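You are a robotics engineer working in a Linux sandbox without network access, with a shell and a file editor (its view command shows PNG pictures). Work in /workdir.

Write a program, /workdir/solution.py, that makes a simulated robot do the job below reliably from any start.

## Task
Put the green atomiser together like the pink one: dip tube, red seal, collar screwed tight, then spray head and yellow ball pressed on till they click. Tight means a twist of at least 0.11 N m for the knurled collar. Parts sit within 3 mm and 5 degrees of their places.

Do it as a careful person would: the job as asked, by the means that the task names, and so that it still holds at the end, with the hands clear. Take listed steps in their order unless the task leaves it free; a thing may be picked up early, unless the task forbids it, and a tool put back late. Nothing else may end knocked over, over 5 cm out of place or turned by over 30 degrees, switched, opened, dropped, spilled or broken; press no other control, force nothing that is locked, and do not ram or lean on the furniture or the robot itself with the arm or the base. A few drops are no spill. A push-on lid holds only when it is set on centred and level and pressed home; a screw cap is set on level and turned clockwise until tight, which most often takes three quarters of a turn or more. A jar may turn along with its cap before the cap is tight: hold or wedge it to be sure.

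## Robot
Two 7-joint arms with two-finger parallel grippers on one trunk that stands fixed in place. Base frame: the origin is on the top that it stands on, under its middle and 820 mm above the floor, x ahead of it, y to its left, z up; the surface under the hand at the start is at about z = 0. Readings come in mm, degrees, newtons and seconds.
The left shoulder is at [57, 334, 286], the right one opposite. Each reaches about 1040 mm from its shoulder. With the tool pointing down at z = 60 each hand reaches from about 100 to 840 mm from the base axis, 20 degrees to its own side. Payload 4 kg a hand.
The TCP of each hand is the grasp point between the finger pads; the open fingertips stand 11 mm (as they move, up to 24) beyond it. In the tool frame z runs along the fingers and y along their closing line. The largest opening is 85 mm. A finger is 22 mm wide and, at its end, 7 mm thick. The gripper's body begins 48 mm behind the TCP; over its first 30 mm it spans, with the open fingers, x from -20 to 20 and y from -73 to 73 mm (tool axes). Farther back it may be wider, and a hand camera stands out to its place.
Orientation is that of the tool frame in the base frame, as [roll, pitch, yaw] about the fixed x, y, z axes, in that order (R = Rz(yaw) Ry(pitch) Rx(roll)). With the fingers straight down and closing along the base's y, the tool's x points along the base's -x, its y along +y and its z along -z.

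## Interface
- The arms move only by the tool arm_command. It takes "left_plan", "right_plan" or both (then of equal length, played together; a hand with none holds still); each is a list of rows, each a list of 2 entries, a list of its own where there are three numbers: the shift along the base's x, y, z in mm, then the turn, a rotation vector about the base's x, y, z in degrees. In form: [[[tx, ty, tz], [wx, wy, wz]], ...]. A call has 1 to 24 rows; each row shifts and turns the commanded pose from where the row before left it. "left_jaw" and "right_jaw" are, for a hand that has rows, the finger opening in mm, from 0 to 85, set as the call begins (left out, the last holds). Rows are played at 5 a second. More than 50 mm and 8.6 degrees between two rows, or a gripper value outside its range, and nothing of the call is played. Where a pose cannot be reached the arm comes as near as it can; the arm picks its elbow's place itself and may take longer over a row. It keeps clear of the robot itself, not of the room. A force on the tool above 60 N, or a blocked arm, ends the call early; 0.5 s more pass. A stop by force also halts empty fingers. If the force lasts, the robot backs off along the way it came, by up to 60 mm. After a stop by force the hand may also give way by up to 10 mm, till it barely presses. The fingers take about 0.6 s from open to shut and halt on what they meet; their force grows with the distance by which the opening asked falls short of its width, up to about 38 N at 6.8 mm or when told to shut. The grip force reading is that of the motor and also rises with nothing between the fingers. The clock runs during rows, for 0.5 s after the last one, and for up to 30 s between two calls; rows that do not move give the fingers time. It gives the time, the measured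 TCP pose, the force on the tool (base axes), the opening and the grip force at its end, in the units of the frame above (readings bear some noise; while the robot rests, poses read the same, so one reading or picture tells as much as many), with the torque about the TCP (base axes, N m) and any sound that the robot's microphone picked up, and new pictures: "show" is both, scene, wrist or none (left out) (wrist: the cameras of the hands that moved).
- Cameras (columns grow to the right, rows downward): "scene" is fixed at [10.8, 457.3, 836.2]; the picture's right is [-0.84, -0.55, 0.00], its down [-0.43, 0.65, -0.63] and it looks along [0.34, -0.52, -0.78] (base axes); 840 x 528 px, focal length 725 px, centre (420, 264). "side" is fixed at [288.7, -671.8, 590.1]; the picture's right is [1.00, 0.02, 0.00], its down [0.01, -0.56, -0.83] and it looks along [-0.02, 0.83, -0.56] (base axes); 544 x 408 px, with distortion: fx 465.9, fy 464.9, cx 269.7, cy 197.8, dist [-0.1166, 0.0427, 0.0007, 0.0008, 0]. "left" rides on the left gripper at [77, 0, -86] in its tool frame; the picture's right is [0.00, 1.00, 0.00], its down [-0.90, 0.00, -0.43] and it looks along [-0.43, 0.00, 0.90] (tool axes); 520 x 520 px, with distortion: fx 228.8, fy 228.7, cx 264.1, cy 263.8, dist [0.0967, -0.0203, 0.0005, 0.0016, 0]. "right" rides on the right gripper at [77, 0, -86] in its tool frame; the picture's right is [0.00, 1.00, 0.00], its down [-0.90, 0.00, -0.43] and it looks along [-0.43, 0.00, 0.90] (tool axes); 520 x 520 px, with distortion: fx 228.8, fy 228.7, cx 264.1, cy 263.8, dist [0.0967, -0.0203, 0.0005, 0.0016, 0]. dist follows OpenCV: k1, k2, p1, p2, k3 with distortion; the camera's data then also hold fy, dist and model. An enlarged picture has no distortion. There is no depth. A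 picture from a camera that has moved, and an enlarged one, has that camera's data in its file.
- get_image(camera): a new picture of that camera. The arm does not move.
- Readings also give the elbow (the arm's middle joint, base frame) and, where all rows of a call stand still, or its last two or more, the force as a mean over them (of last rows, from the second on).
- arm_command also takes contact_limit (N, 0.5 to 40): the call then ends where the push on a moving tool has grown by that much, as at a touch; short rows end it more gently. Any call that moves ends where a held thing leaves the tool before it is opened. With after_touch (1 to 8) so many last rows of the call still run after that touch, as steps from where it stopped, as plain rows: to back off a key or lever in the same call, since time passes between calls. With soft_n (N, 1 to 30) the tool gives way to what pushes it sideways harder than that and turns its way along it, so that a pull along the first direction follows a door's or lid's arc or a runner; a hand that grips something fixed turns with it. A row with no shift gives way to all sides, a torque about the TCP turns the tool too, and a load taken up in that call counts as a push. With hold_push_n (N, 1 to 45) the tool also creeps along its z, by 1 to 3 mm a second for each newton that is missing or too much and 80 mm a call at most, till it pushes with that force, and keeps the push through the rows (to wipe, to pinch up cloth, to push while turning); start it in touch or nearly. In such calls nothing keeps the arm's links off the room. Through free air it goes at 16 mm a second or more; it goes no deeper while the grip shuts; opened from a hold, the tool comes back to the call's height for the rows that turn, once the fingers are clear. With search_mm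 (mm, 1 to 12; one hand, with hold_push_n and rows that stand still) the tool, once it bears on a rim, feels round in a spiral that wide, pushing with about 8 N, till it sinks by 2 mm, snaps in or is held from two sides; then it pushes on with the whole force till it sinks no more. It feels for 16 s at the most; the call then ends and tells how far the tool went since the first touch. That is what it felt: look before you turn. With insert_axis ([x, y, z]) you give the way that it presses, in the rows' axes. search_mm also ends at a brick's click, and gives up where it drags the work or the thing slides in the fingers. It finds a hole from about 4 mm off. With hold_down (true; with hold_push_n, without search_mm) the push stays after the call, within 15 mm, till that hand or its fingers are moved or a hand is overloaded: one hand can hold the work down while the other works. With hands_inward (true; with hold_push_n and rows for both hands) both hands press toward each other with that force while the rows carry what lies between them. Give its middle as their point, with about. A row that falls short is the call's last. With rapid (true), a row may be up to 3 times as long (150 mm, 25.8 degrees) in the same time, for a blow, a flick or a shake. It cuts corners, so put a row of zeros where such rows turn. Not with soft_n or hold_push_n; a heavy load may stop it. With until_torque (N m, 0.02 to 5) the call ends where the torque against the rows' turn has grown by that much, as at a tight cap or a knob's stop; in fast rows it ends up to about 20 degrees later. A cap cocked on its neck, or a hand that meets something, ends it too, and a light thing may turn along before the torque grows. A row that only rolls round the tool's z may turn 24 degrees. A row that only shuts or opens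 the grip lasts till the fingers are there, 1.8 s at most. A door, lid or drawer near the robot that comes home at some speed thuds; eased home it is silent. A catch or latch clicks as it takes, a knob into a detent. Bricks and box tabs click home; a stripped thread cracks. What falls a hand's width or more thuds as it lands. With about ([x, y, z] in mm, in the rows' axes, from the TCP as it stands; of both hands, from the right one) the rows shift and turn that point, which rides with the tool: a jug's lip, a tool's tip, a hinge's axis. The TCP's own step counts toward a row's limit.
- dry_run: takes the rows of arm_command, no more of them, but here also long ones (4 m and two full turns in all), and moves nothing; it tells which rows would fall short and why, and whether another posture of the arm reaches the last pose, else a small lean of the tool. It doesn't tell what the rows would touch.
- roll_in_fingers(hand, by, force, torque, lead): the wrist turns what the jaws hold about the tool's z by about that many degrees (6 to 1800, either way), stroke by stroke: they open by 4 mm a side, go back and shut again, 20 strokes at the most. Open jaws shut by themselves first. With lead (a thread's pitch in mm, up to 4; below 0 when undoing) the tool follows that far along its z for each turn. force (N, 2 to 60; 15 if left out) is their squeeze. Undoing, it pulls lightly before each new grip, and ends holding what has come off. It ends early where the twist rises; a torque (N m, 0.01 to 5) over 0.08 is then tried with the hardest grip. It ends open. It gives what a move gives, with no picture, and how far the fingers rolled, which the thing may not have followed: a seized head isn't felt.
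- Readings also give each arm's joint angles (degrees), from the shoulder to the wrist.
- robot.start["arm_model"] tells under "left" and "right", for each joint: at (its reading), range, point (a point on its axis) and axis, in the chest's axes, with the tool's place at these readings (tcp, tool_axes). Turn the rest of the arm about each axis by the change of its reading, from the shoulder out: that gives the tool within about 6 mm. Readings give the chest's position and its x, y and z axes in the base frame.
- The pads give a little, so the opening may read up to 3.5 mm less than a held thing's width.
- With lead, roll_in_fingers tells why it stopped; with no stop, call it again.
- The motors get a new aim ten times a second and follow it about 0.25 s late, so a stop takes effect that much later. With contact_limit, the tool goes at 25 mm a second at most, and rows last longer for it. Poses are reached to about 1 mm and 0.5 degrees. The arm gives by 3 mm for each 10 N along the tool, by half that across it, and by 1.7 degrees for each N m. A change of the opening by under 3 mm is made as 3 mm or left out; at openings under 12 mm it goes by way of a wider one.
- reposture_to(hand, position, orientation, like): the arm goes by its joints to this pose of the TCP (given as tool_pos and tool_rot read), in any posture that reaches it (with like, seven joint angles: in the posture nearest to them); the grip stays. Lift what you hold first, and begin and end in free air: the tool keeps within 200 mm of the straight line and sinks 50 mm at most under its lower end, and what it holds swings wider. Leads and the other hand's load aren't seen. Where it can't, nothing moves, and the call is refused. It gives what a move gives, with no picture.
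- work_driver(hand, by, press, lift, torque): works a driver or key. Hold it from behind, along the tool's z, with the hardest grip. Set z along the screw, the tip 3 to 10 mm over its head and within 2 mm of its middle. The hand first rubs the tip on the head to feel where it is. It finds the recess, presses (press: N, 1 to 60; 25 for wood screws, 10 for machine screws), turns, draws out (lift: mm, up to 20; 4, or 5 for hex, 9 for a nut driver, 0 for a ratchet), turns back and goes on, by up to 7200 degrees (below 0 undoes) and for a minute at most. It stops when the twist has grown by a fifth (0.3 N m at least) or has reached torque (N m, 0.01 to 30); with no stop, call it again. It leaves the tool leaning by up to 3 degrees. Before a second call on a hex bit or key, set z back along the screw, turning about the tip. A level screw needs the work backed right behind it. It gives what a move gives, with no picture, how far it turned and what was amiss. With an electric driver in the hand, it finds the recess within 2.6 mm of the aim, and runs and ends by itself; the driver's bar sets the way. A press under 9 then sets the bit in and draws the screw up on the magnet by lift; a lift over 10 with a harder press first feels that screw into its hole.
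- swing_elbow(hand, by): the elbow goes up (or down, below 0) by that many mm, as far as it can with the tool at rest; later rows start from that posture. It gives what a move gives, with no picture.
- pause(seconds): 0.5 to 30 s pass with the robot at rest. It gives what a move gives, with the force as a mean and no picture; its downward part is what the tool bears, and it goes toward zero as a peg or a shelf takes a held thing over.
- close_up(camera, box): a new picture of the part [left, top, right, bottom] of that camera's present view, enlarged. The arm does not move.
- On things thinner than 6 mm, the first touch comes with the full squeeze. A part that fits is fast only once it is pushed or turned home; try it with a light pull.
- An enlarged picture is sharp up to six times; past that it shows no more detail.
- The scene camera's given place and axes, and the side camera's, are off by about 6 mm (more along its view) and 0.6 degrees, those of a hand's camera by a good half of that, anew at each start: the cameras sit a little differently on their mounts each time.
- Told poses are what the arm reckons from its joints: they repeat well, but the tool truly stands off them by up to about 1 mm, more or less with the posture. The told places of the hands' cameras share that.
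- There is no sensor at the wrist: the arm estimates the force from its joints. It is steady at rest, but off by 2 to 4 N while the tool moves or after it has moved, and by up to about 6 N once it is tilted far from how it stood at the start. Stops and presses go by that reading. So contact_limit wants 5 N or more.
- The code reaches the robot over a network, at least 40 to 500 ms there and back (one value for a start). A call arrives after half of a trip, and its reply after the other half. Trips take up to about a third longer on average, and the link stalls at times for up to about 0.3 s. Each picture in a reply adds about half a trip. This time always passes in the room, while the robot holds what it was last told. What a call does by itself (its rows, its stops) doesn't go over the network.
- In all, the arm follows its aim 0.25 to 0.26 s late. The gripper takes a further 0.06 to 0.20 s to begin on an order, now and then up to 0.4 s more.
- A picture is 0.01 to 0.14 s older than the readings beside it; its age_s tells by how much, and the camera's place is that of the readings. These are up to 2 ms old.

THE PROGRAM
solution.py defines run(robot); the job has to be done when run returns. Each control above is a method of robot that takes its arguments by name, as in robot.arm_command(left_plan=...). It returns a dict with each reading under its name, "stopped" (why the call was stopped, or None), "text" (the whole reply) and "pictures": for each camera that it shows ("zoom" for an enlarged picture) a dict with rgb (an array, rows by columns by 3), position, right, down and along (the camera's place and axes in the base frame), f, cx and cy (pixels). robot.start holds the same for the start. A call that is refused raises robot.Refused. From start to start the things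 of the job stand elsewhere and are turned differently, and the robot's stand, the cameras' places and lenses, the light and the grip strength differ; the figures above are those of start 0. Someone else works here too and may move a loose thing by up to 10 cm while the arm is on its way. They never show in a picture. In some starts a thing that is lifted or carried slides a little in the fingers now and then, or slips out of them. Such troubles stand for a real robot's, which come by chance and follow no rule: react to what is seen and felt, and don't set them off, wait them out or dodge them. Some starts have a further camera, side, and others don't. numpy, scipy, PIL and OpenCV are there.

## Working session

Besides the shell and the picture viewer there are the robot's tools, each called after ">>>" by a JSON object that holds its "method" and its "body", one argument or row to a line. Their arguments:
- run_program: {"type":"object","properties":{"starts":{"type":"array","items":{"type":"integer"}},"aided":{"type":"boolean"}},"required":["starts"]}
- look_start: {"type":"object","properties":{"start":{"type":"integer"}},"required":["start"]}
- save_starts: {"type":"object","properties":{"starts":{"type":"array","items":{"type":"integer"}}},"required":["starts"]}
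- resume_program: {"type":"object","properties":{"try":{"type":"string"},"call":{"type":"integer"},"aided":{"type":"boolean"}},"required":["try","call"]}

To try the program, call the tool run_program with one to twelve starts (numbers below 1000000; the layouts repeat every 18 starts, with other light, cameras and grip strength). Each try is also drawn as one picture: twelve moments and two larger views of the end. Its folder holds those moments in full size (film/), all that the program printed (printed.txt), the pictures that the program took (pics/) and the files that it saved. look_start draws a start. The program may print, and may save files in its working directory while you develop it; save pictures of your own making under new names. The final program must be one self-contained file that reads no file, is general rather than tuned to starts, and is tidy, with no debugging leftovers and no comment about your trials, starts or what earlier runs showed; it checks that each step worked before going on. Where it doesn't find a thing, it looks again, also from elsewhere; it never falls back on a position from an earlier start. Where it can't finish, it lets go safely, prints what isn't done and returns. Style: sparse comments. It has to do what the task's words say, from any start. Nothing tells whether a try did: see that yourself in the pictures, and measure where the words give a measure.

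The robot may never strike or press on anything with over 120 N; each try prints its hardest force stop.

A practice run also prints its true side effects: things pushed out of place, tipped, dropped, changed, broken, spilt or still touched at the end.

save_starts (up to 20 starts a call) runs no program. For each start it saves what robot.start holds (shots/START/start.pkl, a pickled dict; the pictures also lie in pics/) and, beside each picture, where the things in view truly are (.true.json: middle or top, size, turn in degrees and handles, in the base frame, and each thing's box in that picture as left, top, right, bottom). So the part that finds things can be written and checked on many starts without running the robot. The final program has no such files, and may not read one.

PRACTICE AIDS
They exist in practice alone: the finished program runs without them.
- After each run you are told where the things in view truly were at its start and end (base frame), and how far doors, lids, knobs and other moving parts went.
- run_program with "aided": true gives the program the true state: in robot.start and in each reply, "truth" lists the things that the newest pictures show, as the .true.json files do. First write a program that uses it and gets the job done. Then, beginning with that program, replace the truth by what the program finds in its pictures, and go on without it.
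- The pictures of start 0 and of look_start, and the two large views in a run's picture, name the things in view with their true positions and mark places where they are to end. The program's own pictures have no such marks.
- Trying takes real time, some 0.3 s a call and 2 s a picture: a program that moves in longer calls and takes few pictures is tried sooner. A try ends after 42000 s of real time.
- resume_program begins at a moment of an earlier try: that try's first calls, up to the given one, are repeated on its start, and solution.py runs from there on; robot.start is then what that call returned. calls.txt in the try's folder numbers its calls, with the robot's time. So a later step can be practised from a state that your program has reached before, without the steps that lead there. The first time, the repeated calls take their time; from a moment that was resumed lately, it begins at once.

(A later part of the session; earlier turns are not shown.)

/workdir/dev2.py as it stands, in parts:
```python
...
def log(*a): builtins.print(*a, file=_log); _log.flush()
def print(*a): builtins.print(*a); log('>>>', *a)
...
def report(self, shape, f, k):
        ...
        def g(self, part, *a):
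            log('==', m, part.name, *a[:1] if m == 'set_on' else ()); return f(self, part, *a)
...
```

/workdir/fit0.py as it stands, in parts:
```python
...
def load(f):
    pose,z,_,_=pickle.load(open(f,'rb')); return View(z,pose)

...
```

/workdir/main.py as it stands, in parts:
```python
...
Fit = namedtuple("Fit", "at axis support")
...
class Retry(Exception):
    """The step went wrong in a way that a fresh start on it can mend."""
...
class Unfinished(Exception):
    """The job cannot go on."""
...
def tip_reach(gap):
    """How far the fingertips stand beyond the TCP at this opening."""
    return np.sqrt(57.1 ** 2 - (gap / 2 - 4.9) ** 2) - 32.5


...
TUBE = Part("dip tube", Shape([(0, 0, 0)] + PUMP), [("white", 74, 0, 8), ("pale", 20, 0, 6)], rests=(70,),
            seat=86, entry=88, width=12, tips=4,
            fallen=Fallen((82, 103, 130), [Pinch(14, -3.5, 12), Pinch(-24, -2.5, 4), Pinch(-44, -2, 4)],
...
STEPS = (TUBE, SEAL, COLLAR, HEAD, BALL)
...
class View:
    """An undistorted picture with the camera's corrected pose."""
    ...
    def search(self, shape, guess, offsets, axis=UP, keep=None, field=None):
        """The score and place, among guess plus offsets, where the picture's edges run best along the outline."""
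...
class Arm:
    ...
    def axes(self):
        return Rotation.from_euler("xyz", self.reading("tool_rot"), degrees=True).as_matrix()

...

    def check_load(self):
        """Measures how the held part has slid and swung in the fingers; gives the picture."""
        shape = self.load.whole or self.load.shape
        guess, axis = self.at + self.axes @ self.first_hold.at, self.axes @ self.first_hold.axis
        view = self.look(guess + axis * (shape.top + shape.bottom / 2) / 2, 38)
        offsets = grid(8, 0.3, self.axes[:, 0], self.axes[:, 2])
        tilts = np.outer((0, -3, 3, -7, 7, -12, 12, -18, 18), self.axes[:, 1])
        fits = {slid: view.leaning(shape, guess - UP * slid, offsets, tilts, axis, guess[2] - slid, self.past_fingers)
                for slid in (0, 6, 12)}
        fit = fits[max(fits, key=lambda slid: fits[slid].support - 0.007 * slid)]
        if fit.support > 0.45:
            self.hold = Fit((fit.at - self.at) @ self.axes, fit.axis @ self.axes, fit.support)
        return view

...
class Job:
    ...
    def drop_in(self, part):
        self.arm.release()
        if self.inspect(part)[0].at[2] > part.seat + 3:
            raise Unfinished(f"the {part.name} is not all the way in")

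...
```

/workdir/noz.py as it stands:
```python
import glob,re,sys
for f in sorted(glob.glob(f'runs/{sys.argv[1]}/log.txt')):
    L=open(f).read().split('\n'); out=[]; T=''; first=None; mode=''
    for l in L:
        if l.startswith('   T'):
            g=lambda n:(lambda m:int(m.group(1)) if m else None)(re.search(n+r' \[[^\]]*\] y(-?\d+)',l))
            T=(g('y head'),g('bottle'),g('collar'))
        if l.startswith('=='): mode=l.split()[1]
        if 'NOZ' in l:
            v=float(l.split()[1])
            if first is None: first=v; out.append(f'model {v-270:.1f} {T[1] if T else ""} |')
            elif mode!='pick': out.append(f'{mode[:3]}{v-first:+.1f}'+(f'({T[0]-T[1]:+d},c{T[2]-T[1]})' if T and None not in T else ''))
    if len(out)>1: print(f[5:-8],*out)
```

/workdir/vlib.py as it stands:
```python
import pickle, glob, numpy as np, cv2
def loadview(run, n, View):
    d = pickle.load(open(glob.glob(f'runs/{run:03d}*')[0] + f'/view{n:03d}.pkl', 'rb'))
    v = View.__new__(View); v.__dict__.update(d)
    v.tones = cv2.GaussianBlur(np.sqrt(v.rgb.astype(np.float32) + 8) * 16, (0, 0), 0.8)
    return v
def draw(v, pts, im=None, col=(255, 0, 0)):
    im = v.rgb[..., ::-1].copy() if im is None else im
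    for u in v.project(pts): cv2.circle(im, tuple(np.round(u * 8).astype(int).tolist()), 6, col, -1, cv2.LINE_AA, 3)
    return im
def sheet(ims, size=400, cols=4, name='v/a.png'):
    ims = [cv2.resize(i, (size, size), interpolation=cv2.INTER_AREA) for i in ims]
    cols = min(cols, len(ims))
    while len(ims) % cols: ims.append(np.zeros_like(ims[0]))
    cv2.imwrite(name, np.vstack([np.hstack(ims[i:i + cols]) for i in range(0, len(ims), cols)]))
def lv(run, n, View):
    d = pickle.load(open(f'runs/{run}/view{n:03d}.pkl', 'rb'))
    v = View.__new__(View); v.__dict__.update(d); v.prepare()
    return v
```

View /workdir/v/a.png

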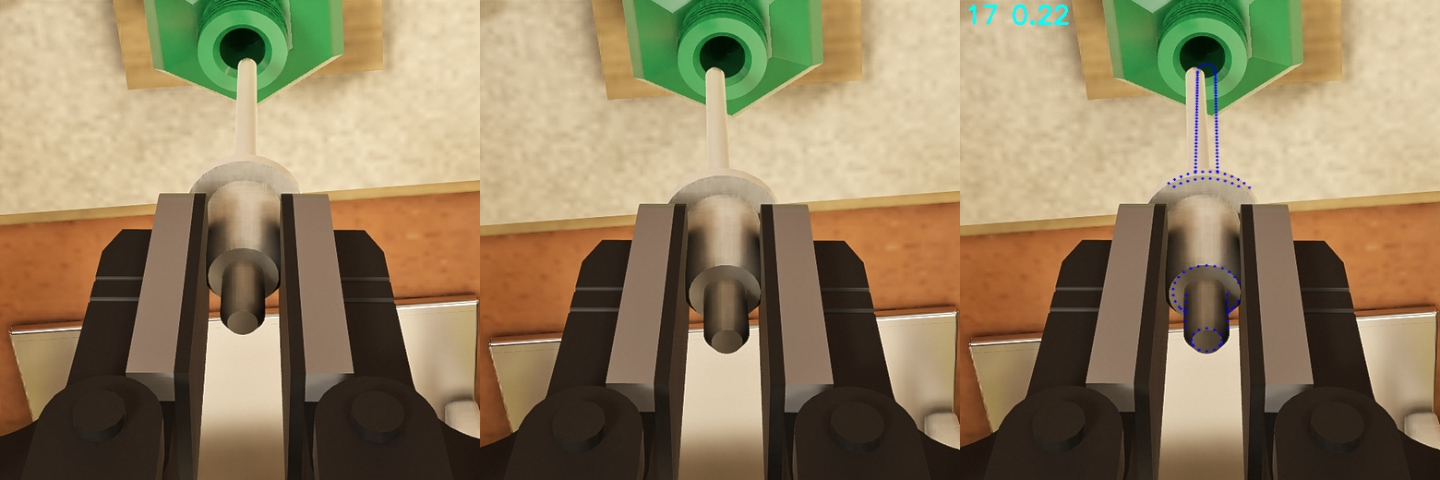

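```bash
cd /workdir && python3 - <<'E'
s=open('main.py').read()
def rep(a,b):
    global s
    assert s.count(a)==1,(s.count(a),a)
    s=s.replace(a,b)
rep("""        tilts = np.outer((0, -3, 3, -7, 7, -12, 12, -18, 18), self.axes[:, 1])
""","""        tilts = [self.axes @ [skew, swing, 0] for skew in (-2, 0, 2) for swing in (-18, -12, -7, -3, 0, 3, 7, 12, 18)]
""")
rep("seat=86, entry=88,","seat=86, entry=92,")
rep('raise Unfinished(f"the {part.name} is not all the way in")','raise Retry(f"the {part.name} is not all the way in")')
open('main.py','w').write(s)
E
cat > t62.py <<'E'
import glob,re,pickle,numpy as np,collections,os,time
os.environ['OMP_NUM_THREADS']='1'
from multiprocessing import Pool
from main import *
import vlib
cv2.setNumThreads(1)
np.set_printoptions(precision=1,suppress=True)
class A:
    past_fingers=Arm.past_fingers; check_load=Arm.check_load
rows={}
for f in sorted(glob.glob('runs/0*/log.txt')):
    if int(f[5:8])<28: continue
    for l in open(f):
        if 'HELD' in l:
            m=re.search(r'fit v(\d+) ([a-z ?]+) \[',l)
            nums=[[float(x) for x in g.split()] for g in re.findall(r'\[([^\]]*)\]',l)]
            sup=float(re.search(r'sup ([\d.]+)',l).group(1)); k=(f[5:-8],int(m.group(1)))
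            if sup>0.33 and sup>rows.get(k,[0])[-1]: rows[k]=(*k,m.group(2),nums[1],nums[2],sup)
def work(r):
    run,n,name,hold,ln,sup=r
    part=[p for p in STEPS if p.name==name][0]
    v=vlib.lv(run,n,View)
    a=A(); a.axes=v.tool_axes; a.at=v.tool_at; a.lens_at=(v.eye-a.at)@a.axes; a.mount=np.zeros(6); a.gap=v.gap; a.load=part; a.look=lambda *x:v
    s=np.radians(ln[0]) if abs(ln[0])>20 else 0
    a.hold=a.first_hold=Fit(np.array([hold[0],0,hold[2]] if s else [0,0,part.tips+tip_reach(part.width)]),np.array([s,0,-np.sqrt(1-s*s)]),0)
    t=time.time(); a.check_load()
    return r,a.hold,time.time()-t
if __name__=='__main__':
    with Pool(2) as p: res=p.map(work,list(rows.values()))
    print(len(res),'time',np.mean([r[2] for r in res]),'dsup',np.mean([h.support-r[5] for r,h,_ in res]))
    for r,h,_ in res:
        if np.abs(h.at-r[3]).max()>1.8 or abs(h.support-r[5])>0.1: print(r,h.at,np.degrees(h.axis[:2]),round(h.support,2))
E
timeout 575 python3 t62.py
```

```text
233 time 2.4272970723491882 dsup 0.00988648159309518
('028_start58', 39, 'ball', [-1.64, -0.33, 41.39], [5.7, 0.1], 0.95) [ 0.7 -0.6 42.6] [-0.6  0.6] 0.98
('028_start59', 39, 'ball', [-2.25, 0.31, 41.52], [6.6, 0.0], 0.92) [ 0.4  0.6 42.6] [-0.2 -0.5] 0.93
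('028_start59', 41, 'ball', [-3.37, 0.75, 40.06], [9.0, -0.1], 0.91) [-0.3  1.  42.2] [ 0.1 -0.4] 0.93
('028_start59', 43, 'ball', [-2.6, 0.9, 39.92], [9.0, -0.1], 0.92) [ 0.3  1.1 42.2] [-0.  -0.5] 0.9
('028_start59', 45, 'ball', [-2.54, 0.03, 40.08], [9.0, -0.2], 0.95) [ 0.4  0.1 42.4] [ 0.  -0.4] 0.92
('028_start60', 37, 'ball', [-3.06, 0.33, 40.47], [7.3, -0.2], 0.9) [-0.2  0.6 41.8] [-0.1 -0.7] 0.9
('028_start60', 39, 'ball', [-3.55, 0.07, 39.78], [10.1, -0.2], 0.92) [ 0.1  0.3 42.3] [-0.3 -0.6] 0.86
('028_start60', 41, 'ball', [-3.48, 0.31, 39.72], [10.0, -0.2], 0.93) [ 0.   0.4 42.2] [-0.3 -0.4] 0.9
('028_start60', 43, 'ball', [-3.27, 0.62, 39.8], [9.9, -0.2], 0.89) [ 0.2  0.7 42.2] [-0.3 -0.2] 0.87
('028_start62', 38, 'ball', [-3.12, 0.34, 41.57], [7.0, 0.0], 0.92) [-0.4  0.  42.9] [-0.3  0.6] 0.95
('028_start62', 40, 'ball', [-2.85, -0.35, 41.1], [6.9, -0.1], 0.9) [-0.3 -0.7 42.7] [-0.4  0.6] 0.9
('028_start62', 42, 'ball', [-2.22, 0.66, 41.04], [7.0, -0.1], 0.9) [ 0.3  0.  42.6] [-0.3  1.1] 0.91
('028_start62', 44, 'ball', [-3.29, 0.92, 40.52], [9.8, -0.0], 0.94) [ 0.2  0.6 42.9] [-0.3  0.5] 0.91
('028_start64', 45, 'spray head', [2.69, -0.22, 33.47], [6.7, -0.2], 0.48) [ 1.3 -0.2 36.4] [ 5.  -0.2] 0.92
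('028_start64', 55, 'ball', [-1.91, -0.09, 41.29], [6.2, -0.0], 0.94) [ 0.6  0.  42.6] [-0.4 -0.2] 0.97
('028_start65', 38, 'ball', [-1.77, 0.07, 41.26], [6.4, 0.1], 0.95) [ 0.7 -0.1 42.5] [-0.2  0.4] 0.97
('028_start65', 40, 'ball', [-1.34, 0.13, 41.26], [6.2, 0.3], 0.98) [ 0.9  0.  42.8] [-0.3  0.4] 0.94
('032_start1', 92, 'seal', [-0.0, -0.04, 26.43], [-0.4, 0.1], 0.46) [-6.2 -0.2 35. ] [ 7.7 -0.8] 0.66
('032_start2', 23, 'dip tube', [5.16, 0.09, 34.48], [-37.5, 0.5], 0.55) [ 5.3 -0.2 34.4] [-38.    1.4] 0.73
('032_start2', 39, 'seal', [-0.41, 0.25, 26.92], [1.0, -0.2], 0.52) [-3.   0.1 30.5] [ 2.9 -1.7] 0.65
('044_start0', 32, 'dip tube', [4.39, 0.09, 34.2], [-37.7, 0.6], 0.52) [ 4.6 -0.3 34. ] [-38.2   1.5] 0.69
('047_start0', 33, 'dip tube', [5.96, -0.01, 33.99], [-38.2, 0.4], 0.53) [ 6.3 -0.3 33.7] [-38.8   1.1] 0.71
('047_start6', 65, 'dip tube', [3.44, -0.18, 35.0], [-36.6, -0.1], 0.54) [ 3.7 -0.5 34.7] [-37.2   0.8] 0.74
('047_start9', 30, 'dip tube', [5.73, 0.24, 34.74], [-37.5, 0.7], 0.54) [ 6.1 -0.2 34.3] [-38.4   1.9] 0.75
('055_start4', 18, 'dip tube', [0.51, -0.35, 36.85], [0.5, -0.0], 0.7) [-0.7 -0.2 38.9] [0.1 0. ] 0.74
('056_start11', 17, 'dip tube', [-0.88, -0.05, 34.55], [-0.7, 0.7], 0.36) [ 0.  -0.6 33.1] [0.  2.3] 0.82
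('056_start7', 18, 'dip tube', [-0.91, 0.17, 37.96], [-0.3, -0.2], 0.77) [ 0.3  0.2 35.6] [ 0.7 -0.2] 0.76
('056_start7', 19, 'dip tube', [-0.38, -0.02, 39.6], [-0.4, 0.1], 0.49) [ 0.   0.  28.6] [0. 0.] 0
('056_start7', 22, 'dip tube', [4.83, -0.1, 27.2], [16.5, -0.3], 0.46) [ 8.3 -0.  29.2] [18.2  0.2] 0.5
```

```bash
cd /workdir && cp main.py main_v7.py && awk 'length>120{print FILENAME": "FNR}' main.py; python3 - <<'E'
d=open('dev2.py').read()
if 'def check_load' not in d:
    d+='''
_check_load = Arm.check_load
def check_load(self):
    saved = View.leaning, View.refine; View.leaning, View.refine = _leaning, _refine
    old = self.hold
    try: v = _check_load(self)
    finally: View.leaning, View.refine = saved
    report(v, self.load.whole or self.load.shape, Fit(self.load_at, self.axes @ self.hold.axis, 0.01 if old is self.hold else self.hold.support), dict(keep=self.past_fingers))
    return v
Arm.check_load = check_load
'''
open('dev2.py','w').write(d)
E
cat main.py dev2.py > solution.py
```

```text
(no output)
```

>>> {"method": "run_program", "body": {
  "starts": [84,85,86,87,88,89]
}}

```text
start 84: the program ran to its end; ended at 477 s after 237 calls; force stops 0; side effects: none; picture: runs/057_start84/film.png
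truly, at the start (base frame, mm): dip tube middle [387.0, 108.0, 56.0], turned -96.0 degrees; neck seal middle [370.0, 185.0, 26.0], turned -96.0 degrees; knurled collar middle [283.0, 170.0, 21.0], turned -96.0 degrees; spray head middle [288.0, -188.0, 26.0], turned -96.0 degrees; squeeze ball middle [237.0, -256.0, 36.0], turned -96.0 degrees; toothbrush charger plug middle [643.0, -287.0, 260.0], turned -96.0 degrees; curling wand plug middle [633.0, -377.0, 260.0], turned -96.0 degrees; nail lamp button middle [539.0, -200.0, 109.0], slid to -0.0 (shut 0.0, open 3.0); make-up lamp switch middle [655.0, -178.0, 375.0], turned to 50.0 degrees (shut 0.0, open 50.0); nail lamp plug middle [665.0, -88.0, 260.0], turned -96.0 degrees; toothbrush charger cord middle [630.0, -272.0, 85.0]; wax warmer plug middle [687.0, 110.0, 260.0], turned -96.0 degrees; nail lamp middle [525.0, -144.0, 53.0], turned -96.0 degrees; finished pink atomiser middle [341.0, -264.0, 92.0], turned -96.0 degrees; curling wand cord middle [516.0, -370.0, 49.0]; toothbrush charger middle [531.0, -325.0, 17.0], turned -96.0 degrees
truly, at the end (base frame, mm): dip tube middle [309.0, -105.0, 72.0], turned -93.0 degrees; neck seal middle [309.0, -105.0, 90.0], turned -94.0 degrees; knurled collar middle [309.0, -106.0, 86.0], turned -117.0 degrees; spray head middle [305.0, -105.0, 118.0], turned -97.0 degrees; squeeze ball middle [309.0, -106.0, 147.0], turned -76.0 degrees; lavender oil bottle pump middle [336.0, -621.0, 157.0], slid to -0.0 (shut 0.0, open 14.0); lavender oil bottle middle [343.0, -622.0, 67.0], turned -96.0 degrees; oil diffuser lid middle [478.0, -621.0, 108.0], turned to -0.0 degrees (shut 0.0, open 100.0); curling wand switch middle [244.0, -425.0, 44.0], turned to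 -0.0 degrees (shut 0.0, open 50.0); diffuser button middle [407.0, -613.0, 21.0], slid to -0.0 (shut 0.0, open 3.0); curling wand middle [238.0, -525.0, 18.0], turned -96.0 degrees; rechargeable cell middle [348.0, -437.0, 8.0], turned -76.0 degrees; hot roller middle [420.0, 411.0, 30.0], turned 84.0 degrees; oil diffuser middle [475.0, -621.0, 45.0], turned -96.0 degrees; sprung minus contact middle [471.0, -460.0, 24.0], slid to -0.0 (shut 0.0, open 4.0); hair dryer switch middle [407.0, 355.0, 48.0], turned to -0.0 degrees (shut 0.0, open 50.0)
truly, parts that move: nail lamp button slides from 0 (shut) to 3 (open) mm: -0 at the start, -0 to -0 on the way, -0 at the end; make-up lamp switch turns from 0 (shut) to 50 (open) degrees: 50 at the start, 50 to 50 on the way, 50 at the end; hair dryer switch turns from 0 (shut) to 50 (open) degrees: -0 at the start, -0 to -0 on the way, -0 at the end; ultrasonic cleaner lid turns from 0 (shut) to 100 (open) degrees: -0 at the start, -0 to -0 on the way, -0 at the end; cleaner start button slides from 0 (shut) to 3 (open) mm: -0 at the start, -0 to -0 on the way, -0 at the end; curling wand switch turns from 0 (shut) to 50 (open) degrees: -0 at the start, -0 to -0 on the way, -0 at the end; lavender oil bottle pump slides from 0 (shut) to 14 (open) mm: -0 at the start, -0 to -0 on the way, -0 at the end; oil diffuser lid turns from 0 (shut) to 100 (open) degrees: -0 at the start, -0 to -0 on the way, -0 at the end
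The atomiser is put together.

start 85: the program ran to its end; ended at 593 s after 298 calls; force stops 0; side effects: none; picture: runs/057_start85/film.png
truly, at the start (base frame, mm): dip tube middle [333.0, 211.0, 56.0], turned -84.0 degrees; neck seal middle [299.0, 283.0, 26.0], turned -84.0 degrees; knurled collar middle [218.0, 249.0, 21.0], turned -84.0 degrees; spray head middle [301.0, -99.0, 26.0], turned -84.0 degrees; squeeze ball middle [265.0, -177.0, 36.0], turned -84.0 degrees; wax warmer plug middle [624.0, 279.0, 260.0], turned -84.0 degrees; roller heater lid middle [474.0, 428.0, 102.0], turned to -0.0 degrees (shut 0.0, open 95.0); roller heater plug middle [599.0, 508.0, 260.0], turned -84.0 degrees; ring box middle [604.0, -147.0, 497.0], turned -82.0 degrees; roller heater switch middle [413.0, 346.0, 28.0], turned to -0.0 degrees (shut 0.0, open 50.0); hair dryer plug middle [590.0, 587.0, 260.0], turned -84.0 degrees; roller heater middle [474.0, 428.0, 35.0], turned -84.0 degrees; wax warmer cord middle [609.0, 288.0, 83.0]; nail lamp button middle [549.0, -57.0, 109.0], slid to -0.0 (shut 0.0, open 3.0); hair dryer switch middle [298.0, 457.0, 48.0], turned to -0.0 degrees (shut 0.0, open 50.0); wax heat dial middle [402.0, 194.0, 40.0], turned to 0.0 degrees (shut 0.0, open 140.0)
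truly, at the end (base frame, mm): dip tube middle [303.0, -13.0, 72.0], turned -87.0 degrees; neck seal middle [303.0, -13.0, 90.0], turned 46.0 degrees; knurled collar middle [302.0, -13.0, 86.0], turned -132.0 degrees; spray head middle [299.0, -14.0, 118.0], turned -85.0 degrees; squeeze ball middle [303.0, -14.0, 148.0], turned -84.0 degrees; lavender oil bottle pump middle [442.0, -511.0, 157.0], slid to -0.0 (shut 0.0, open 14.0); ultrasonic cleaner lid middle [428.0, 670.0, 99.0], turned to -0.0 degrees (shut 0.0, open 100.0); hair dryer switch middle [298.0, 457.0, 48.0], turned to -0.0 degrees (shut 0.0, open 50.0); lavender oil bottle middle [448.0, -510.0, 67.0], turned -84.0 degrees; hot roller middle [299.0, 514.0, 30.0], turned 96.0 degrees; roller heater lid middle [474.0, 428.0, 102.0], turned to -0.0 degrees (shut 0.0, open 95.0); cleaner start button middle [362.0, 612.0, 25.0], slid to -0.0 (shut 0.0, open 3.0); hair dryer middle [284.0, 422.0, 36.0], turned -84.0 degrees; roller heater plug middle [599.0, 508.0, 260.0], turned -84.0 degrees; hair dryer cord middle [505.0, 579.0, 56.0]; curling wand middle [325.0, -439.0, 18.0], turned -84.0 degrees
truly, parts that move: roller heater lid turns from 0 (shut) to 95 (open) degrees: -0 at the start, -0 to -0 on the way, -0 at the end; roller heater switch turns from 0 (shut) to 50 (open) degrees: -0 at the start, -0 to -0 on the way, -0 at the end; nail lamp button slides from 0 (shut) to 3 (open) mm: -0 at the start, -0 to -0 on the way, -0 at the end; hair dryer switch turns from 0 (shut) to 50 (open) degrees: -0 at the start, -0 to -0 on the way, -0 at the end; wax heat dial turns from 0 (shut) to 140 (open) degrees: 0 at the start, 0 to 0 on the way, 0 at the end; ultrasonic cleaner lid turns from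 0 (shut) to 100 (open) degrees: -0 at the start, -0 to -0 on the way, -0 at the end; cleaner start button slides from 0 (shut) to 3 (open) mm: -0 at the start, -0 to -0 on the way, -0 at the end; curling wand switch turns from 0 (shut) to 50 (open) degrees: -0 at the start, -0 to -0 on the way, -0 at the end
Starting over: the seal slipped out of the fingers.
Starting over: the fingers met something beside the seal.
Starting over: the fingers met something beside the seal.
The atomiser is put together.

start 86: the program ran to its end; ended at 403 s after 215 calls; force stops 0; side effects: none; picture: runs/057_start86/film.png
truly, at the start (base frame, mm): dip tube middle [367.0, 153.0, 56.0], turned -91.0 degrees; neck seal middle [343.0, 228.0, 26.0], turned -91.0 degrees; knurled collar middle [258.0, 205.0, 21.0], turned -91.0 degrees; spray head middle [295.0, -151.0, 26.0], turned -91.0 degrees; squeeze ball middle [250.0, -223.0, 36.0], turned -91.0 degrees; roller heater lid middle [535.0, 350.0, 102.0], turned to -0.0 degrees (shut 0.0, open 95.0); nail lamp button middle [547.0, -140.0, 109.0], slid to -0.0 (shut 0.0, open 3.0); wax warmer plug middle [665.0, 183.0, 260.0], turned -91.0 degrees; finished pink atomiser middle [355.0, -222.0, 92.0], turned -91.0 degrees; roller heater plug middle [669.0, 413.0, 260.0], turned -91.0 degrees; roller heater switch middle [464.0, 276.0, 28.0], turned to -0.0 degrees (shut 0.0, open 50.0); hair dryer switch middle [364.0, 401.0, 48.0], turned to -0.0 degrees (shut 0.0, open 50.0); roller heater middle [535.0, 350.0, 35.0], turned -91.0 degrees; nail lamp middle [528.0, -85.0, 53.0], turned -91.0 degrees; green atomiser bottle middle [308.0, -66.0, 49.0], turned -91.0 degrees; hair dryer middle [346.0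, 368.0, 36.0], turned -91.0 degrees
truly, at the end (base frame, mm): dip tube middle [309.0, -66.0, 72.0], turned -94.0 degrees; neck seal middle [309.0, -66.0, 90.0], turned -92.0 degrees; knurled collar middle [308.0, -67.0, 86.0], turned -107.0 degrees; spray head middle [305.0, -66.0, 118.0], turned -91.0 degrees; squeeze ball middle [309.0, -66.0, 147.0], turned -91.0 degrees; lavender oil bottle pump middle [383.0, -577.0, 157.0], slid to -0.0 (shut 0.0, open 14.0); lavender oil bottle middle [389.0, -577.0, 67.0], turned -91.0 degrees; hot roller middle [372.0, 458.0, 30.0], turned 89.0 degrees; oil diffuser lid middle [524.0, -565.0, 108.0], turned to -0.0 degrees (shut 0.0, open 100.0); ultrasonic cleaner lid middle [521.0, 595.0, 99.0], turned to -0.0 degrees (shut 0.0, open 100.0); hair dryer switch middle [364.0, 401.0, 48.0], turned to -0.0 degrees (shut 0.0, open 50.0); cleaner start button middle [448.0, 547.0, 25.0], slid to -0.0 (shut 0.0, open 3.0); curling wand middle [276.0, -490.0, 18.0], turned -91.0 degrees; curling wand switch middle [272.0, -390.0, 44.0], turned to -0.0 degrees (shut 0.0, open 50.0); diffuser button middle [452.0, -564.0, 21.0], slid to -0.0 (shut 0.0, open 3.0); hair dryer middle [346.0, 368.0, 36.0], turned -91.0 degrees
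truly, parts that move: roller heater lid turns from 0 (shut) to 95 (open) degrees: -0 at the start, -0 to -0 on the way, -0 at the end; nail lamp button slides from 0 (shut) to 3 (open) mm: -0 at the start, -0 to -0 on the way, -0 at the end; roller heater switch turns from 0 (shut) to 50 (open) degrees: -0 at the start, -0 to -0 on the way, -0 at the end; hair dryer switch turns from 0 (shut) to 50 (open) degrees: -0 at the start, -0 to -0 on the way, -0 at the end; ultrasonic cleaner lid turns from 0 (shut) to 100 (open) degrees: -0 at the start, -0 to -0 on the way, -0 at the end; cleaner start button slides from 0 (shut) to 3 (open) mm: -0 at the start, -0 to -0 on the way, -0 at the end; curling wand switch turns from 0 (shut) to 50 (open) degrees: -0 at the start, -0 to -0 on the way, -0 at the end; diffuser button slides from 0 (shut) to 3 (open) mm: -0 at the start, -0 to -0 on the way, -0 at the end
The atomiser is put together.

start 87: the program ran to its end; ended at 454 s after 246 calls; force stops 0; side effects: none; picture: runs/057_start87/film.png
truly, at the start (base frame, mm): dip tube middle [381.0, 83.0, 56.0], turned -100.0 degrees; neck seal middle [370.0, 161.0, 26.0], turned -100.0 degrees; knurled collar middle [281.0, 151.0, 21.0], turned -100.0 degrees; spray head middle [264.0, -206.0, 26.0], turned -100.0 degrees; squeeze ball middle [207.0, -271.0, 36.0], turned -100.0 degrees; nail lamp button middle [513.0, -235.0, 109.0], slid to -0.0 (shut 0.0, open 3.0); make-up lamp switch middle [630.0, -220.0, 375.0], turned to 50.0 degrees (shut 0.0, open 50.0); toothbrush charger plug middle [611.0, -328.0, 260.0], turned -100.0 degrees; nail lamp plug middle [646.0, -131.0, 260.0], turned -100.0 degrees; finished pink atomiser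 middle [311.0, -286.0, 92.0], turned -100.0 degrees; nail lamp middle [503.0, -177.0, 53.0], turned -100.0 degrees; ring box middle [541.0, -337.0, 497.0], turned -98.0 degrees; curling wand plug middle [596.0, -417.0, 260.0], turned -100.0 degrees; ring box lid middle [540.0, -337.0, 519.0], turned to -0.0 degrees (shut 0.0, open 115.0); green atomiser bottle middle [289.0, -124.0, 49.0], turned -100.0 degrees; toothbrush charger cord middle [599.0, -312.0, 85.0]
truly, at the end (base frame, mm): dip tube middle [290.0, -124.0, 72.0], turned -90.0 degrees; neck seal middle [289.0, -124.0, 90.0], turned -91.0 degrees; knurled collar middle [289.0, -125.0, 86.0], turned -121.0 degrees; spray head middle [286.0, -124.0, 118.0], turned -100.0 degrees; squeeze ball middle [290.0, -125.0, 147.0], turned -34.0 degrees; lavender oil bottle pump middle [283.0, -641.0, 157.0], slid to -0.0 (shut 0.0, open 14.0); oil diffuser lid middle [425.0, -651.0, 108.0], turned to -0.0 degrees (shut 0.0, open 100.0); lavender oil bottle middle [290.0, -642.0, 67.0], turned -100.0 degrees; battery charger plug middle [585.0, -481.0, 260.0], turned -100.0 degrees; diffuser button middle [354.0, -638.0, 21.0], slid to -0.0 (shut 0.0, open 3.0); sprung minus contact middle [428.0, -489.0, 24.0], slid to -0.0 (shut 0.0, open 4.0); rechargeable cell middle [307.0, -459.0, 8.0], turned -80.0 degrees; curling wand switch middle [203.0, -439.0, 44.0], turned to -0.0 degrees (shut 0.0, open 50.0); oil diffuser middle [422.0, -650.0, 45.0], turned -100.0 degrees; battery charger middle [441.0, -491.0, 14.0], turned -100.0 degrees; curling wand middle [191.0, -538.0, 18.0], turned -100.0 degrees
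truly, parts that move: nail lamp button slides from 0 (shut) to 3 (open) mm: -0 at the start, -0 to -0 on the way, -0 at the end; make-up lamp switch turns from 0 (shut) to 50 (open) degrees: 50 at the start, 50 to 50 on the way, 50 at the end; ring box lid turns from 0 (shut) to 115 (open) degrees: -0 at the start, -0 to -0 on the way, -0 at the end; hair dryer switch turns from 0 (shut) to 50 (open) degrees: -0 at the start, -0 to -0 on the way, -0 at the end; cleaner start button slides from 0 (shut) to 3 (open) mm: -0 at the start, -0 to -0 on the way, -0 at the end; ultrasonic cleaner lid turns from 0 (shut) to 100 (open) degrees: -0 at the start, -0 to -0 on the way, -0 at the end; oil diffuser lid turns from 0 (shut) to 100 (open) degrees: -0 at the start, -0 to -0 on the way, -0 at the end; diffuser button slides from 0 (shut) to 3 (open) mm: -0 at the start, -0 to -0 on the way, -0 at the end
The atomiser is put together.

start 88: the program ran to its end; ended at 417 s after 231 calls; force stops 0; side effects: none; picture: runs/057_start88/film.png
truly, at the start (base frame, mm): dip tube middle [336.0, 197.0, 56.0], turned -86.0 degrees; neck seal middle [306.0, 270.0, 26.0], turned -86.0 degrees; knurled collar middle [223.0, 239.0, 21.0], turned -86.0 degrees; spray head middle [293.0, -112.0, 26.0], turned -86.0 degrees; squeeze ball middle [254.0, -188.0, 36.0], turned -86.0 degrees; wax warmer plug middle [631.0, 253.0, 260.0], turned -86.0 degrees; roller heater lid middle [486.0, 408.0, 102.0], turned to -0.0 degrees (shut 0.0, open 95.0); roller heater plug middle [614.0, 483.0, 260.0], turned -86.0 degrees; wax warmer cord middle [616.0, 263.0, 83.0]; nail lamp plug middle [645.0, 54.0, 260.0], turned -86.0 degrees; roller heater switch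 middle [422.0, 329.0, 28.0], turned to -0.0 degrees (shut 0.0, open 50.0); wax heat dial middle [405.0, 177.0, 40.0], turned to 0.0 degrees (shut 0.0, open 140.0); wax warmer middle [493.0, 183.0, 38.0], turned -86.0 degrees; nail lamp button middle [542.0, -79.0, 109.0], slid to -0.0 (shut 0.0, open 3.0); finished pink atomiser middle [358.0, -177.0, 92.0], turned -86.0 degrees; hair dryer plug middle [608.0, 563.0, 260.0], turned -86.0 degrees
truly, at the end (base frame, mm): dip tube middle [298.0, -26.0, 72.0], turned -87.0 degrees; neck seal middle [298.0, -26.0, 90.0], turned -87.0 degrees; knurled collar middle [298.0, -27.0, 86.0], turned -122.0 degrees; spray head middle [294.0, -27.0, 118.0], turned -88.0 degrees; squeeze ball middle [298.0, -27.0, 147.0], turned -86.0 degrees; lavender oil bottle pump middle [418.0, -529.0, 157.0], slid to -0.0 (shut 0.0, open 14.0); lavender oil bottle middle [424.0, -529.0, 67.0], turned -86.0 degrees; ultrasonic cleaner lid middle [450.0, 651.0, 99.0], turned to -0.0 degrees (shut 0.0, open 100.0); hair dryer switch middle [311.0, 444.0, 48.0], turned to -0.0 degrees (shut 0.0, open 50.0); hot roller middle [314.0, 501.0, 30.0], turned 94.0 degrees; cleaner start button middle [382.0, 596.0, 25.0], slid to -0.0 (shut 0.0, open 3.0); roller heater lid middle [486.0, 408.0, 102.0], turned to -0.0 degrees (shut 0.0, open 95.0); hair dryer middle [296.0, 410.0, 36.0], turned -86.0 degrees; hair dryer plug middle [608.0, 563.0, 260.0], turned -86.0 degrees; oil diffuser lid middle [557.0, -504.0, 108.0], turned to -0.0 degrees (shut 0.0, open 100.0); curling wand middle [303.0, -452.0, 18.0], turned -86.0 degrees
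truly, parts that move: roller heater lid turns from 0 (shut) to 95 (open) degrees: -0 at the start, -0 to -0 on the way, -0 at the end; roller heater switch turns from 0 (shut) to 50 (open) degrees: -0 at the start, -0 to -0 on the way, -0 at the end; wax heat dial turns from 0 (shut) to 140 (open) degrees: 0 at the start, 0 to 0 on the way, 0 at the end; nail lamp button slides from 0 (shut) to 3 (open) mm: -0 at the start, -0 to -0 on the way, -0 at the end; hair dryer switch turns from 0 (shut) to 50 (open) degrees: -0 at the start, -0 to -0 on the way, -0 at the end; ultrasonic cleaner lid turns from 0 (shut) to 100 (open) degrees: -0 at the start, -0 to -0 on the way, -0 at the end; cleaner start button slides from 0 (shut) to 3 (open) mm: -0 at the start, -0 to -0 on the way, -0 at the end; oil diffuser lid turns from 0 (shut) to 100 (open) degrees: -0 at the start, -0 to -0 on the way, -0 at the end
The atomiser is put together.

start 89: the program ran to its end; ended at 489 s after 223 calls; force stops 0; side effects: none; picture: runs/057_start89/film.png
truly, at the start (base frame, mm): dip tube middle [375.0, 127.0, 56.0], turned -96.0 degrees; neck seal middle [357.0, 204.0, 26.0], turned -96.0 degrees; knurled collar middle [270.0, 187.0, 21.0], turned -96.0 degrees; spray head middle [279.0, -170.0, 26.0], turned -96.0 degrees; squeeze ball middle [228.0, -239.0, 36.0], turned -96.0 degrees; make-up lamp switch middle [646.0, -156.0, 375.0], turned to 50.0 degrees (shut 0.0, open 50.0); toothbrush charger plug middle [635.0, -266.0, 260.0], turned -96.0 degrees; nail lamp plug middle [655.0, -67.0, 260.0], turned -96.0 degrees; wax warmer plug middle [674.0, 132.0, 260.0], turned -96.0 degrees; nail lamp button middle [530.0, -180.0, 109.0],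 slid to -0.0 (shut 0.0, open 3.0); roller heater lid middle [558.0, 310.0, 102.0], turned to -0.0 degrees (shut 0.0, open 95.0); wax heat dial middle [439.0, 95.0, 40.0], turned to 0.0 degrees (shut 0.0, open 140.0); roller heater switch middle [481.0, 242.0, 28.0], turned to -0.0 degrees (shut 0.0, open 50.0); nail lamp middle [516.0, -123.0, 53.0], turned -96.0 degrees; finished pink atomiser middle [333.0, -246.0, 92.0], turned -96.0 degrees; wax warmer middle [527.0, 87.0, 38.0], turned -96.0 degrees
truly, at the end (base frame, mm): dip tube middle [298.0, -87.0, 72.0], turned -100.0 degrees; neck seal middle [299.0, -87.0, 90.0], turned -111.0 degrees; knurled collar middle [299.0, -87.0, 86.0], turned -116.0 degrees; spray head middle [294.0, -87.0, 118.0], turned -95.0 degrees; squeeze ball middle [299.0, -88.0, 147.0], turned -76.0 degrees; lavender oil bottle pump middle [331.0, -602.0, 157.0], slid to -0.0 (shut 0.0, open 14.0); lavender oil bottle middle [337.0, -603.0, 67.0], turned -96.0 degrees; oil diffuser lid middle [473.0, -601.0, 108.0], turned to -0.0 degrees (shut 0.0, open 100.0); diffuser button middle [402.0, -594.0, 21.0], slid to -0.0 (shut 0.0, open 3.0); hot roller middle [405.0, 430.0, 30.0], turned 84.0 degrees; oil diffuser plug middle [606.0, -554.0, 260.0], turned -96.0 degrees; curling wand switch middle [236.0, -407.0, 44.0], turned to -0.0 degrees (shut 0.0, open 50.0); curling wand middle [231.0, -507.0, 18.0], turned -96.0 degrees; hair dryer switch middle [392.0, 374.0, 48.0], turned to -0.0 degrees (shut 0.0, open 50.0); oil diffuser middle [470.0, -601.0, 45.0], turned -96.0 degrees; rechargeable cell middle [341.0, -419.0, 8.0], turned -76.0 degrees
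truly, parts that move: make-up lamp switch turns from 0 (shut) to 50 (open) degrees: 50 at the start, 50 to 50 on the way, 50 at the end; nail lamp button slides from 0 (shut) to 3 (open) mm: -0 at the start, -0 to -0 on the way, -0 at the end; roller heater lid turns from 0 (shut) to 95 (open) degrees: -0 at the start, -0 to -0 on the way, -0 at the end; wax heat dial turns from 0 (shut) to 140 (open) degrees: 0 at the start, 0 to 0 on the way, 0 at the end; roller heater switch turns from 0 (shut) to 50 (open) degrees: -0 at the start, -0 to -0 on the way, -0 at the end; hair dryer switch turns from 0 (shut) to 50 (open) degrees: -0 at the start, -0 to -0 on the way, -0 at the end; ultrasonic cleaner lid turns from 0 (shut) to 100 (open) degrees: -0 at the start, -0 to -0 on the way, -0 at the end; cleaner start button slides from 0 (shut) to 3 (open) mm: -0 at the start, -0 to -0 on the way, -0 at the end
The atomiser is put together.
```

```bash
cd /workdir && python3 sm.py '057*'; python3 noz.py '057*'
```

```text
## 057_start84 ['#237', '477s']
 M[-1.4,2.0,0.9] M[-0.7,2.8,6.2] .44 .97 .83
  dip: .81 rg12.0 set_o .98 H(-0.7,0.5,29.2 l0,0 .77) drop_ z85.6 l-0,0 .72 .99
  seal: .99 rg19.2 set_o .68 H(-1.6,0.2,24.7 l1,0 .93) T126.1 press push_ z87.9 l0,0 .78 .87
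  coll: .86 rg29.5 set_o .79 H(-0.7,0.4,26.8 l0,-0 .00) T110.3 screw r500 r432! r2! z77.1 l-0,0 .86 .93
  spra: .91 lg18.0 set_o .83 H(0.3,0.3,26.8 l0,0 .93) T137.0 press push_ z107.6 l1,-0 .92 snap@22 z103.7 l-0,-1 .91 strai .70 .00
  ball: .89 lg30.4 set_o .91 H(0.6,0.1,43.0 l-0,-1 .96) press snap@29 push_ z123.9 l0,-0 .97 strai .70 <The atomiser is put together.>
## 057_start85 ['#298', '593s']
 M[4.1,-1.4,-2.3] M[-1.6,2.8,1.5] .99 .86
  dip: .88 rg12.0 set_o .00 H(-2.1,-0.2,31.5 l1,-0 .84) drop_ z85.5 l-0,-0 .83 .99
  seal: .99 rg19.2 set_o thud@1 <Starting over: the seal slipped out of the fingers.> z86.1 l-0,0 .21 z85.8 l-10,-0 .25 .98 T93.3 <Starting over: the fingers met something beside the seal.> .98 .99 T30.2 <Starting over: the fingers met something beside the seal.> .99 .99 push_ z100.8 l6,5 .97 z87.5 l-0,-0 .79 .88
  coll: .86 rg29.6 set_o .83 H(-0.8,-0.2,28.6 l0,-0 .96) T111.2 screw r500 r463! r2! z77.2 l-0,-0 .86 .92
  spra: .91 lg18.1 set_o .87 H(0.1,-0.2,25.6 l0,-0 .97) T136.3 press snap@19 push_ z104.0 l0,-0 .94 strai .74 .00
  ball: .94 lg30.4 set_o .95 H(0.2,0.4,43.1 l-0,-0 .95) T167.9 press snap@34 push_ z124.5 l2,-0 .97 strai .65 lg31.5 z124.3 l0,0 .98 .64 lg31.5 z123.9 l0,0 .98 .63 <The atomiser is put together.>
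## 057_start86 ['#215', '403s']
 M[3.8,2.9,-5.9] M[-3.8,-1.2,5.3] .62 .27 .93 .84
  dip: .85 rg12.1 set_o .97 H(-0.3,-0.2,28.1 l1,-0 .76) T113.7 drop_ z86.2 l-0,-0 .68 .98
  seal: .99 rg19.6 set_o .65 H(-0.8,-0.2,23.4 l1,3 .92) T124.9 press push_ z88.0 l0,1 .70 .87
  coll: .88 rg30.1 set_o .78 H(-0.4,0.1,26.8 l1,-0 .96) T110.6 screw r500 r474! r2! z77.5 l-0,0 .86 .94
  spra: .91 lg18.0 set_o .83 H(0.2,-0.1,25.7 l-0,0 .93) T136.0 press snap@15 push_ z103.5 l0,-0 .94 strai .71 .00
  ball: .96 lg30.1 set_o .95 H(0.4,0.0,42.4 l-0,1 .96) press snap@26 push_ z123.7 l1,-0 .98 strai .68 <The atomiser is put together.>
## 057_start87 ['#246', '454s']
 M[3.8,-0.3,-6.3] M[-4.8,-1.1,8.6] .28 .96 .85
  dip: .82 rg11.6 set_o .98 H(-0.8,-0.1,29.6 l1,0 .78) drop_ z85.9 l-0,-0 .73 .99
  seal: .99 rg19.2 set_o .72 H(0.2,0.0,23.4 l1,-0 .89) T124.9 press push_ z87.9 l-0,0 .73 .92
  coll: .92 rg29.6 set_o .81 H(-0.2,-0.0,27.2 l0,-0 .99) T111.0 screw r500 r432! r2! z77.6 l-0,-0 .86 .94
  spra: .92 lg18.0 set_o .85 H(0.7,0.2,26.2 l-0,0 .95) T137.2 press push_ z108.6 l1,0 .96 snap@22 z104.3 l-0,0 .95 strai .72 .00
  ball: .88 lg30.4 set_o .96 H(0.8,0.0,42.4 l0,-0 .95) press snap@21 push_ z124.3 l0,0 .96 strai .63 <The atomiser is put together.>
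## 057_start88 ['#231', '417s']
 M[-1.6,0.9,0.3] M[-5.3,0.7,1.6] .64 .29 .97 .75
  dip: .82 rg12.1 set_o .00 H(0.4,-0.3,29.5 l0,-0 .76) T115.4 drop_ z85.9 l0,-0 .72 .99
  seal: .98 rg19.6 set_o .72 H(0.2,0.1,24.5 l-0,0 .89) T124.5 press push_ z87.8 l-0,-0 .75 .91
  coll: .89 rg28.8 set_o .81 H(0.2,-0.3,27.4 l-0,-0 .96) T111.0 screw r500 r462! r2! z77.1 l0,-0 .85 .87
  spra: .93 lg18.0 set_o .84 H(-0.3,0.2,26.9 l0,-1 .93) T137.6 press push_ z107.3 l-1,0 .94 snap@17 z103.4 l-1,-0 .95 strai .72 lg5.9 z103.6 l-1,-0 .91 .69 .00
  ball: .92 lg29.9 set_o .88 H(-0.2,0.8,42.4 l-0,-0 .97) T167.1 press snap@30 push_ z124.0 l1,-0 .98 strai .68 <The atomiser is put together.>
## 057_start89 ['#223', '489s']
 M[1.9,1.4,4.0] M[1.2,-1.6,-5.6] .29 .26 .96 .84
  dip: .83 rg12.0 set_o .98 H(0.3,0.1,29.4 l0,1 .77) T115.1 drop_ z85.6 l-0,0 .74 .98
  seal: .99 rg19.6 set_o .66 H(0.1,0.2,24.2 l1,0 .89) T126.8 press push_ z87.5 l-0,0 .73 .87
  coll: .87 rg29.6 set_o .81 H(-0.3,0.5,26.2 l0,0 .98) T110.0 screw r500 r467! r2! z77.2 l-0,0 .86 .93
  spra: .93 lg18.0 set_o .84 H(-0.2,0.3,26.7 l-0,0 .94) T136.7 press snap@14 push_ z104.8 l0,0 .94 strai .70 .00
  ball: .91 lg30.4 set_o .95 H(0.9,-0.7,42.8 l-0,0 .91) T168.5 press snap@31 push_ z124.0 l1,0 .99 strai .68 <The atomiser is put together.>
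057_start84 model -96.5  | set-0.3 str-0.7
057_start85 model -84.3  | set-0.5 str-0.6
057_start86 model -91.2  | set-0.2 str-0.4
057_start87 model -100.3  | set+0.0 str+0.2
057_start88 model -87.0  | set-0.2 str-0.8 str-0.9
057_start89 model -94.3  | set-0.1 str-0.3
```

```bash
cd /workdir && cp main.py solution.py && md5sum main.py solution.py main_v7.py
```

```text
649d73e8c8b13d3a727f54d2220d4bbb  main.py
649d73e8c8b13d3a727f54d2220d4bbb  solution.py
649d73e8c8b13d3a727f54d2220d4bbb  main_v7.py
```

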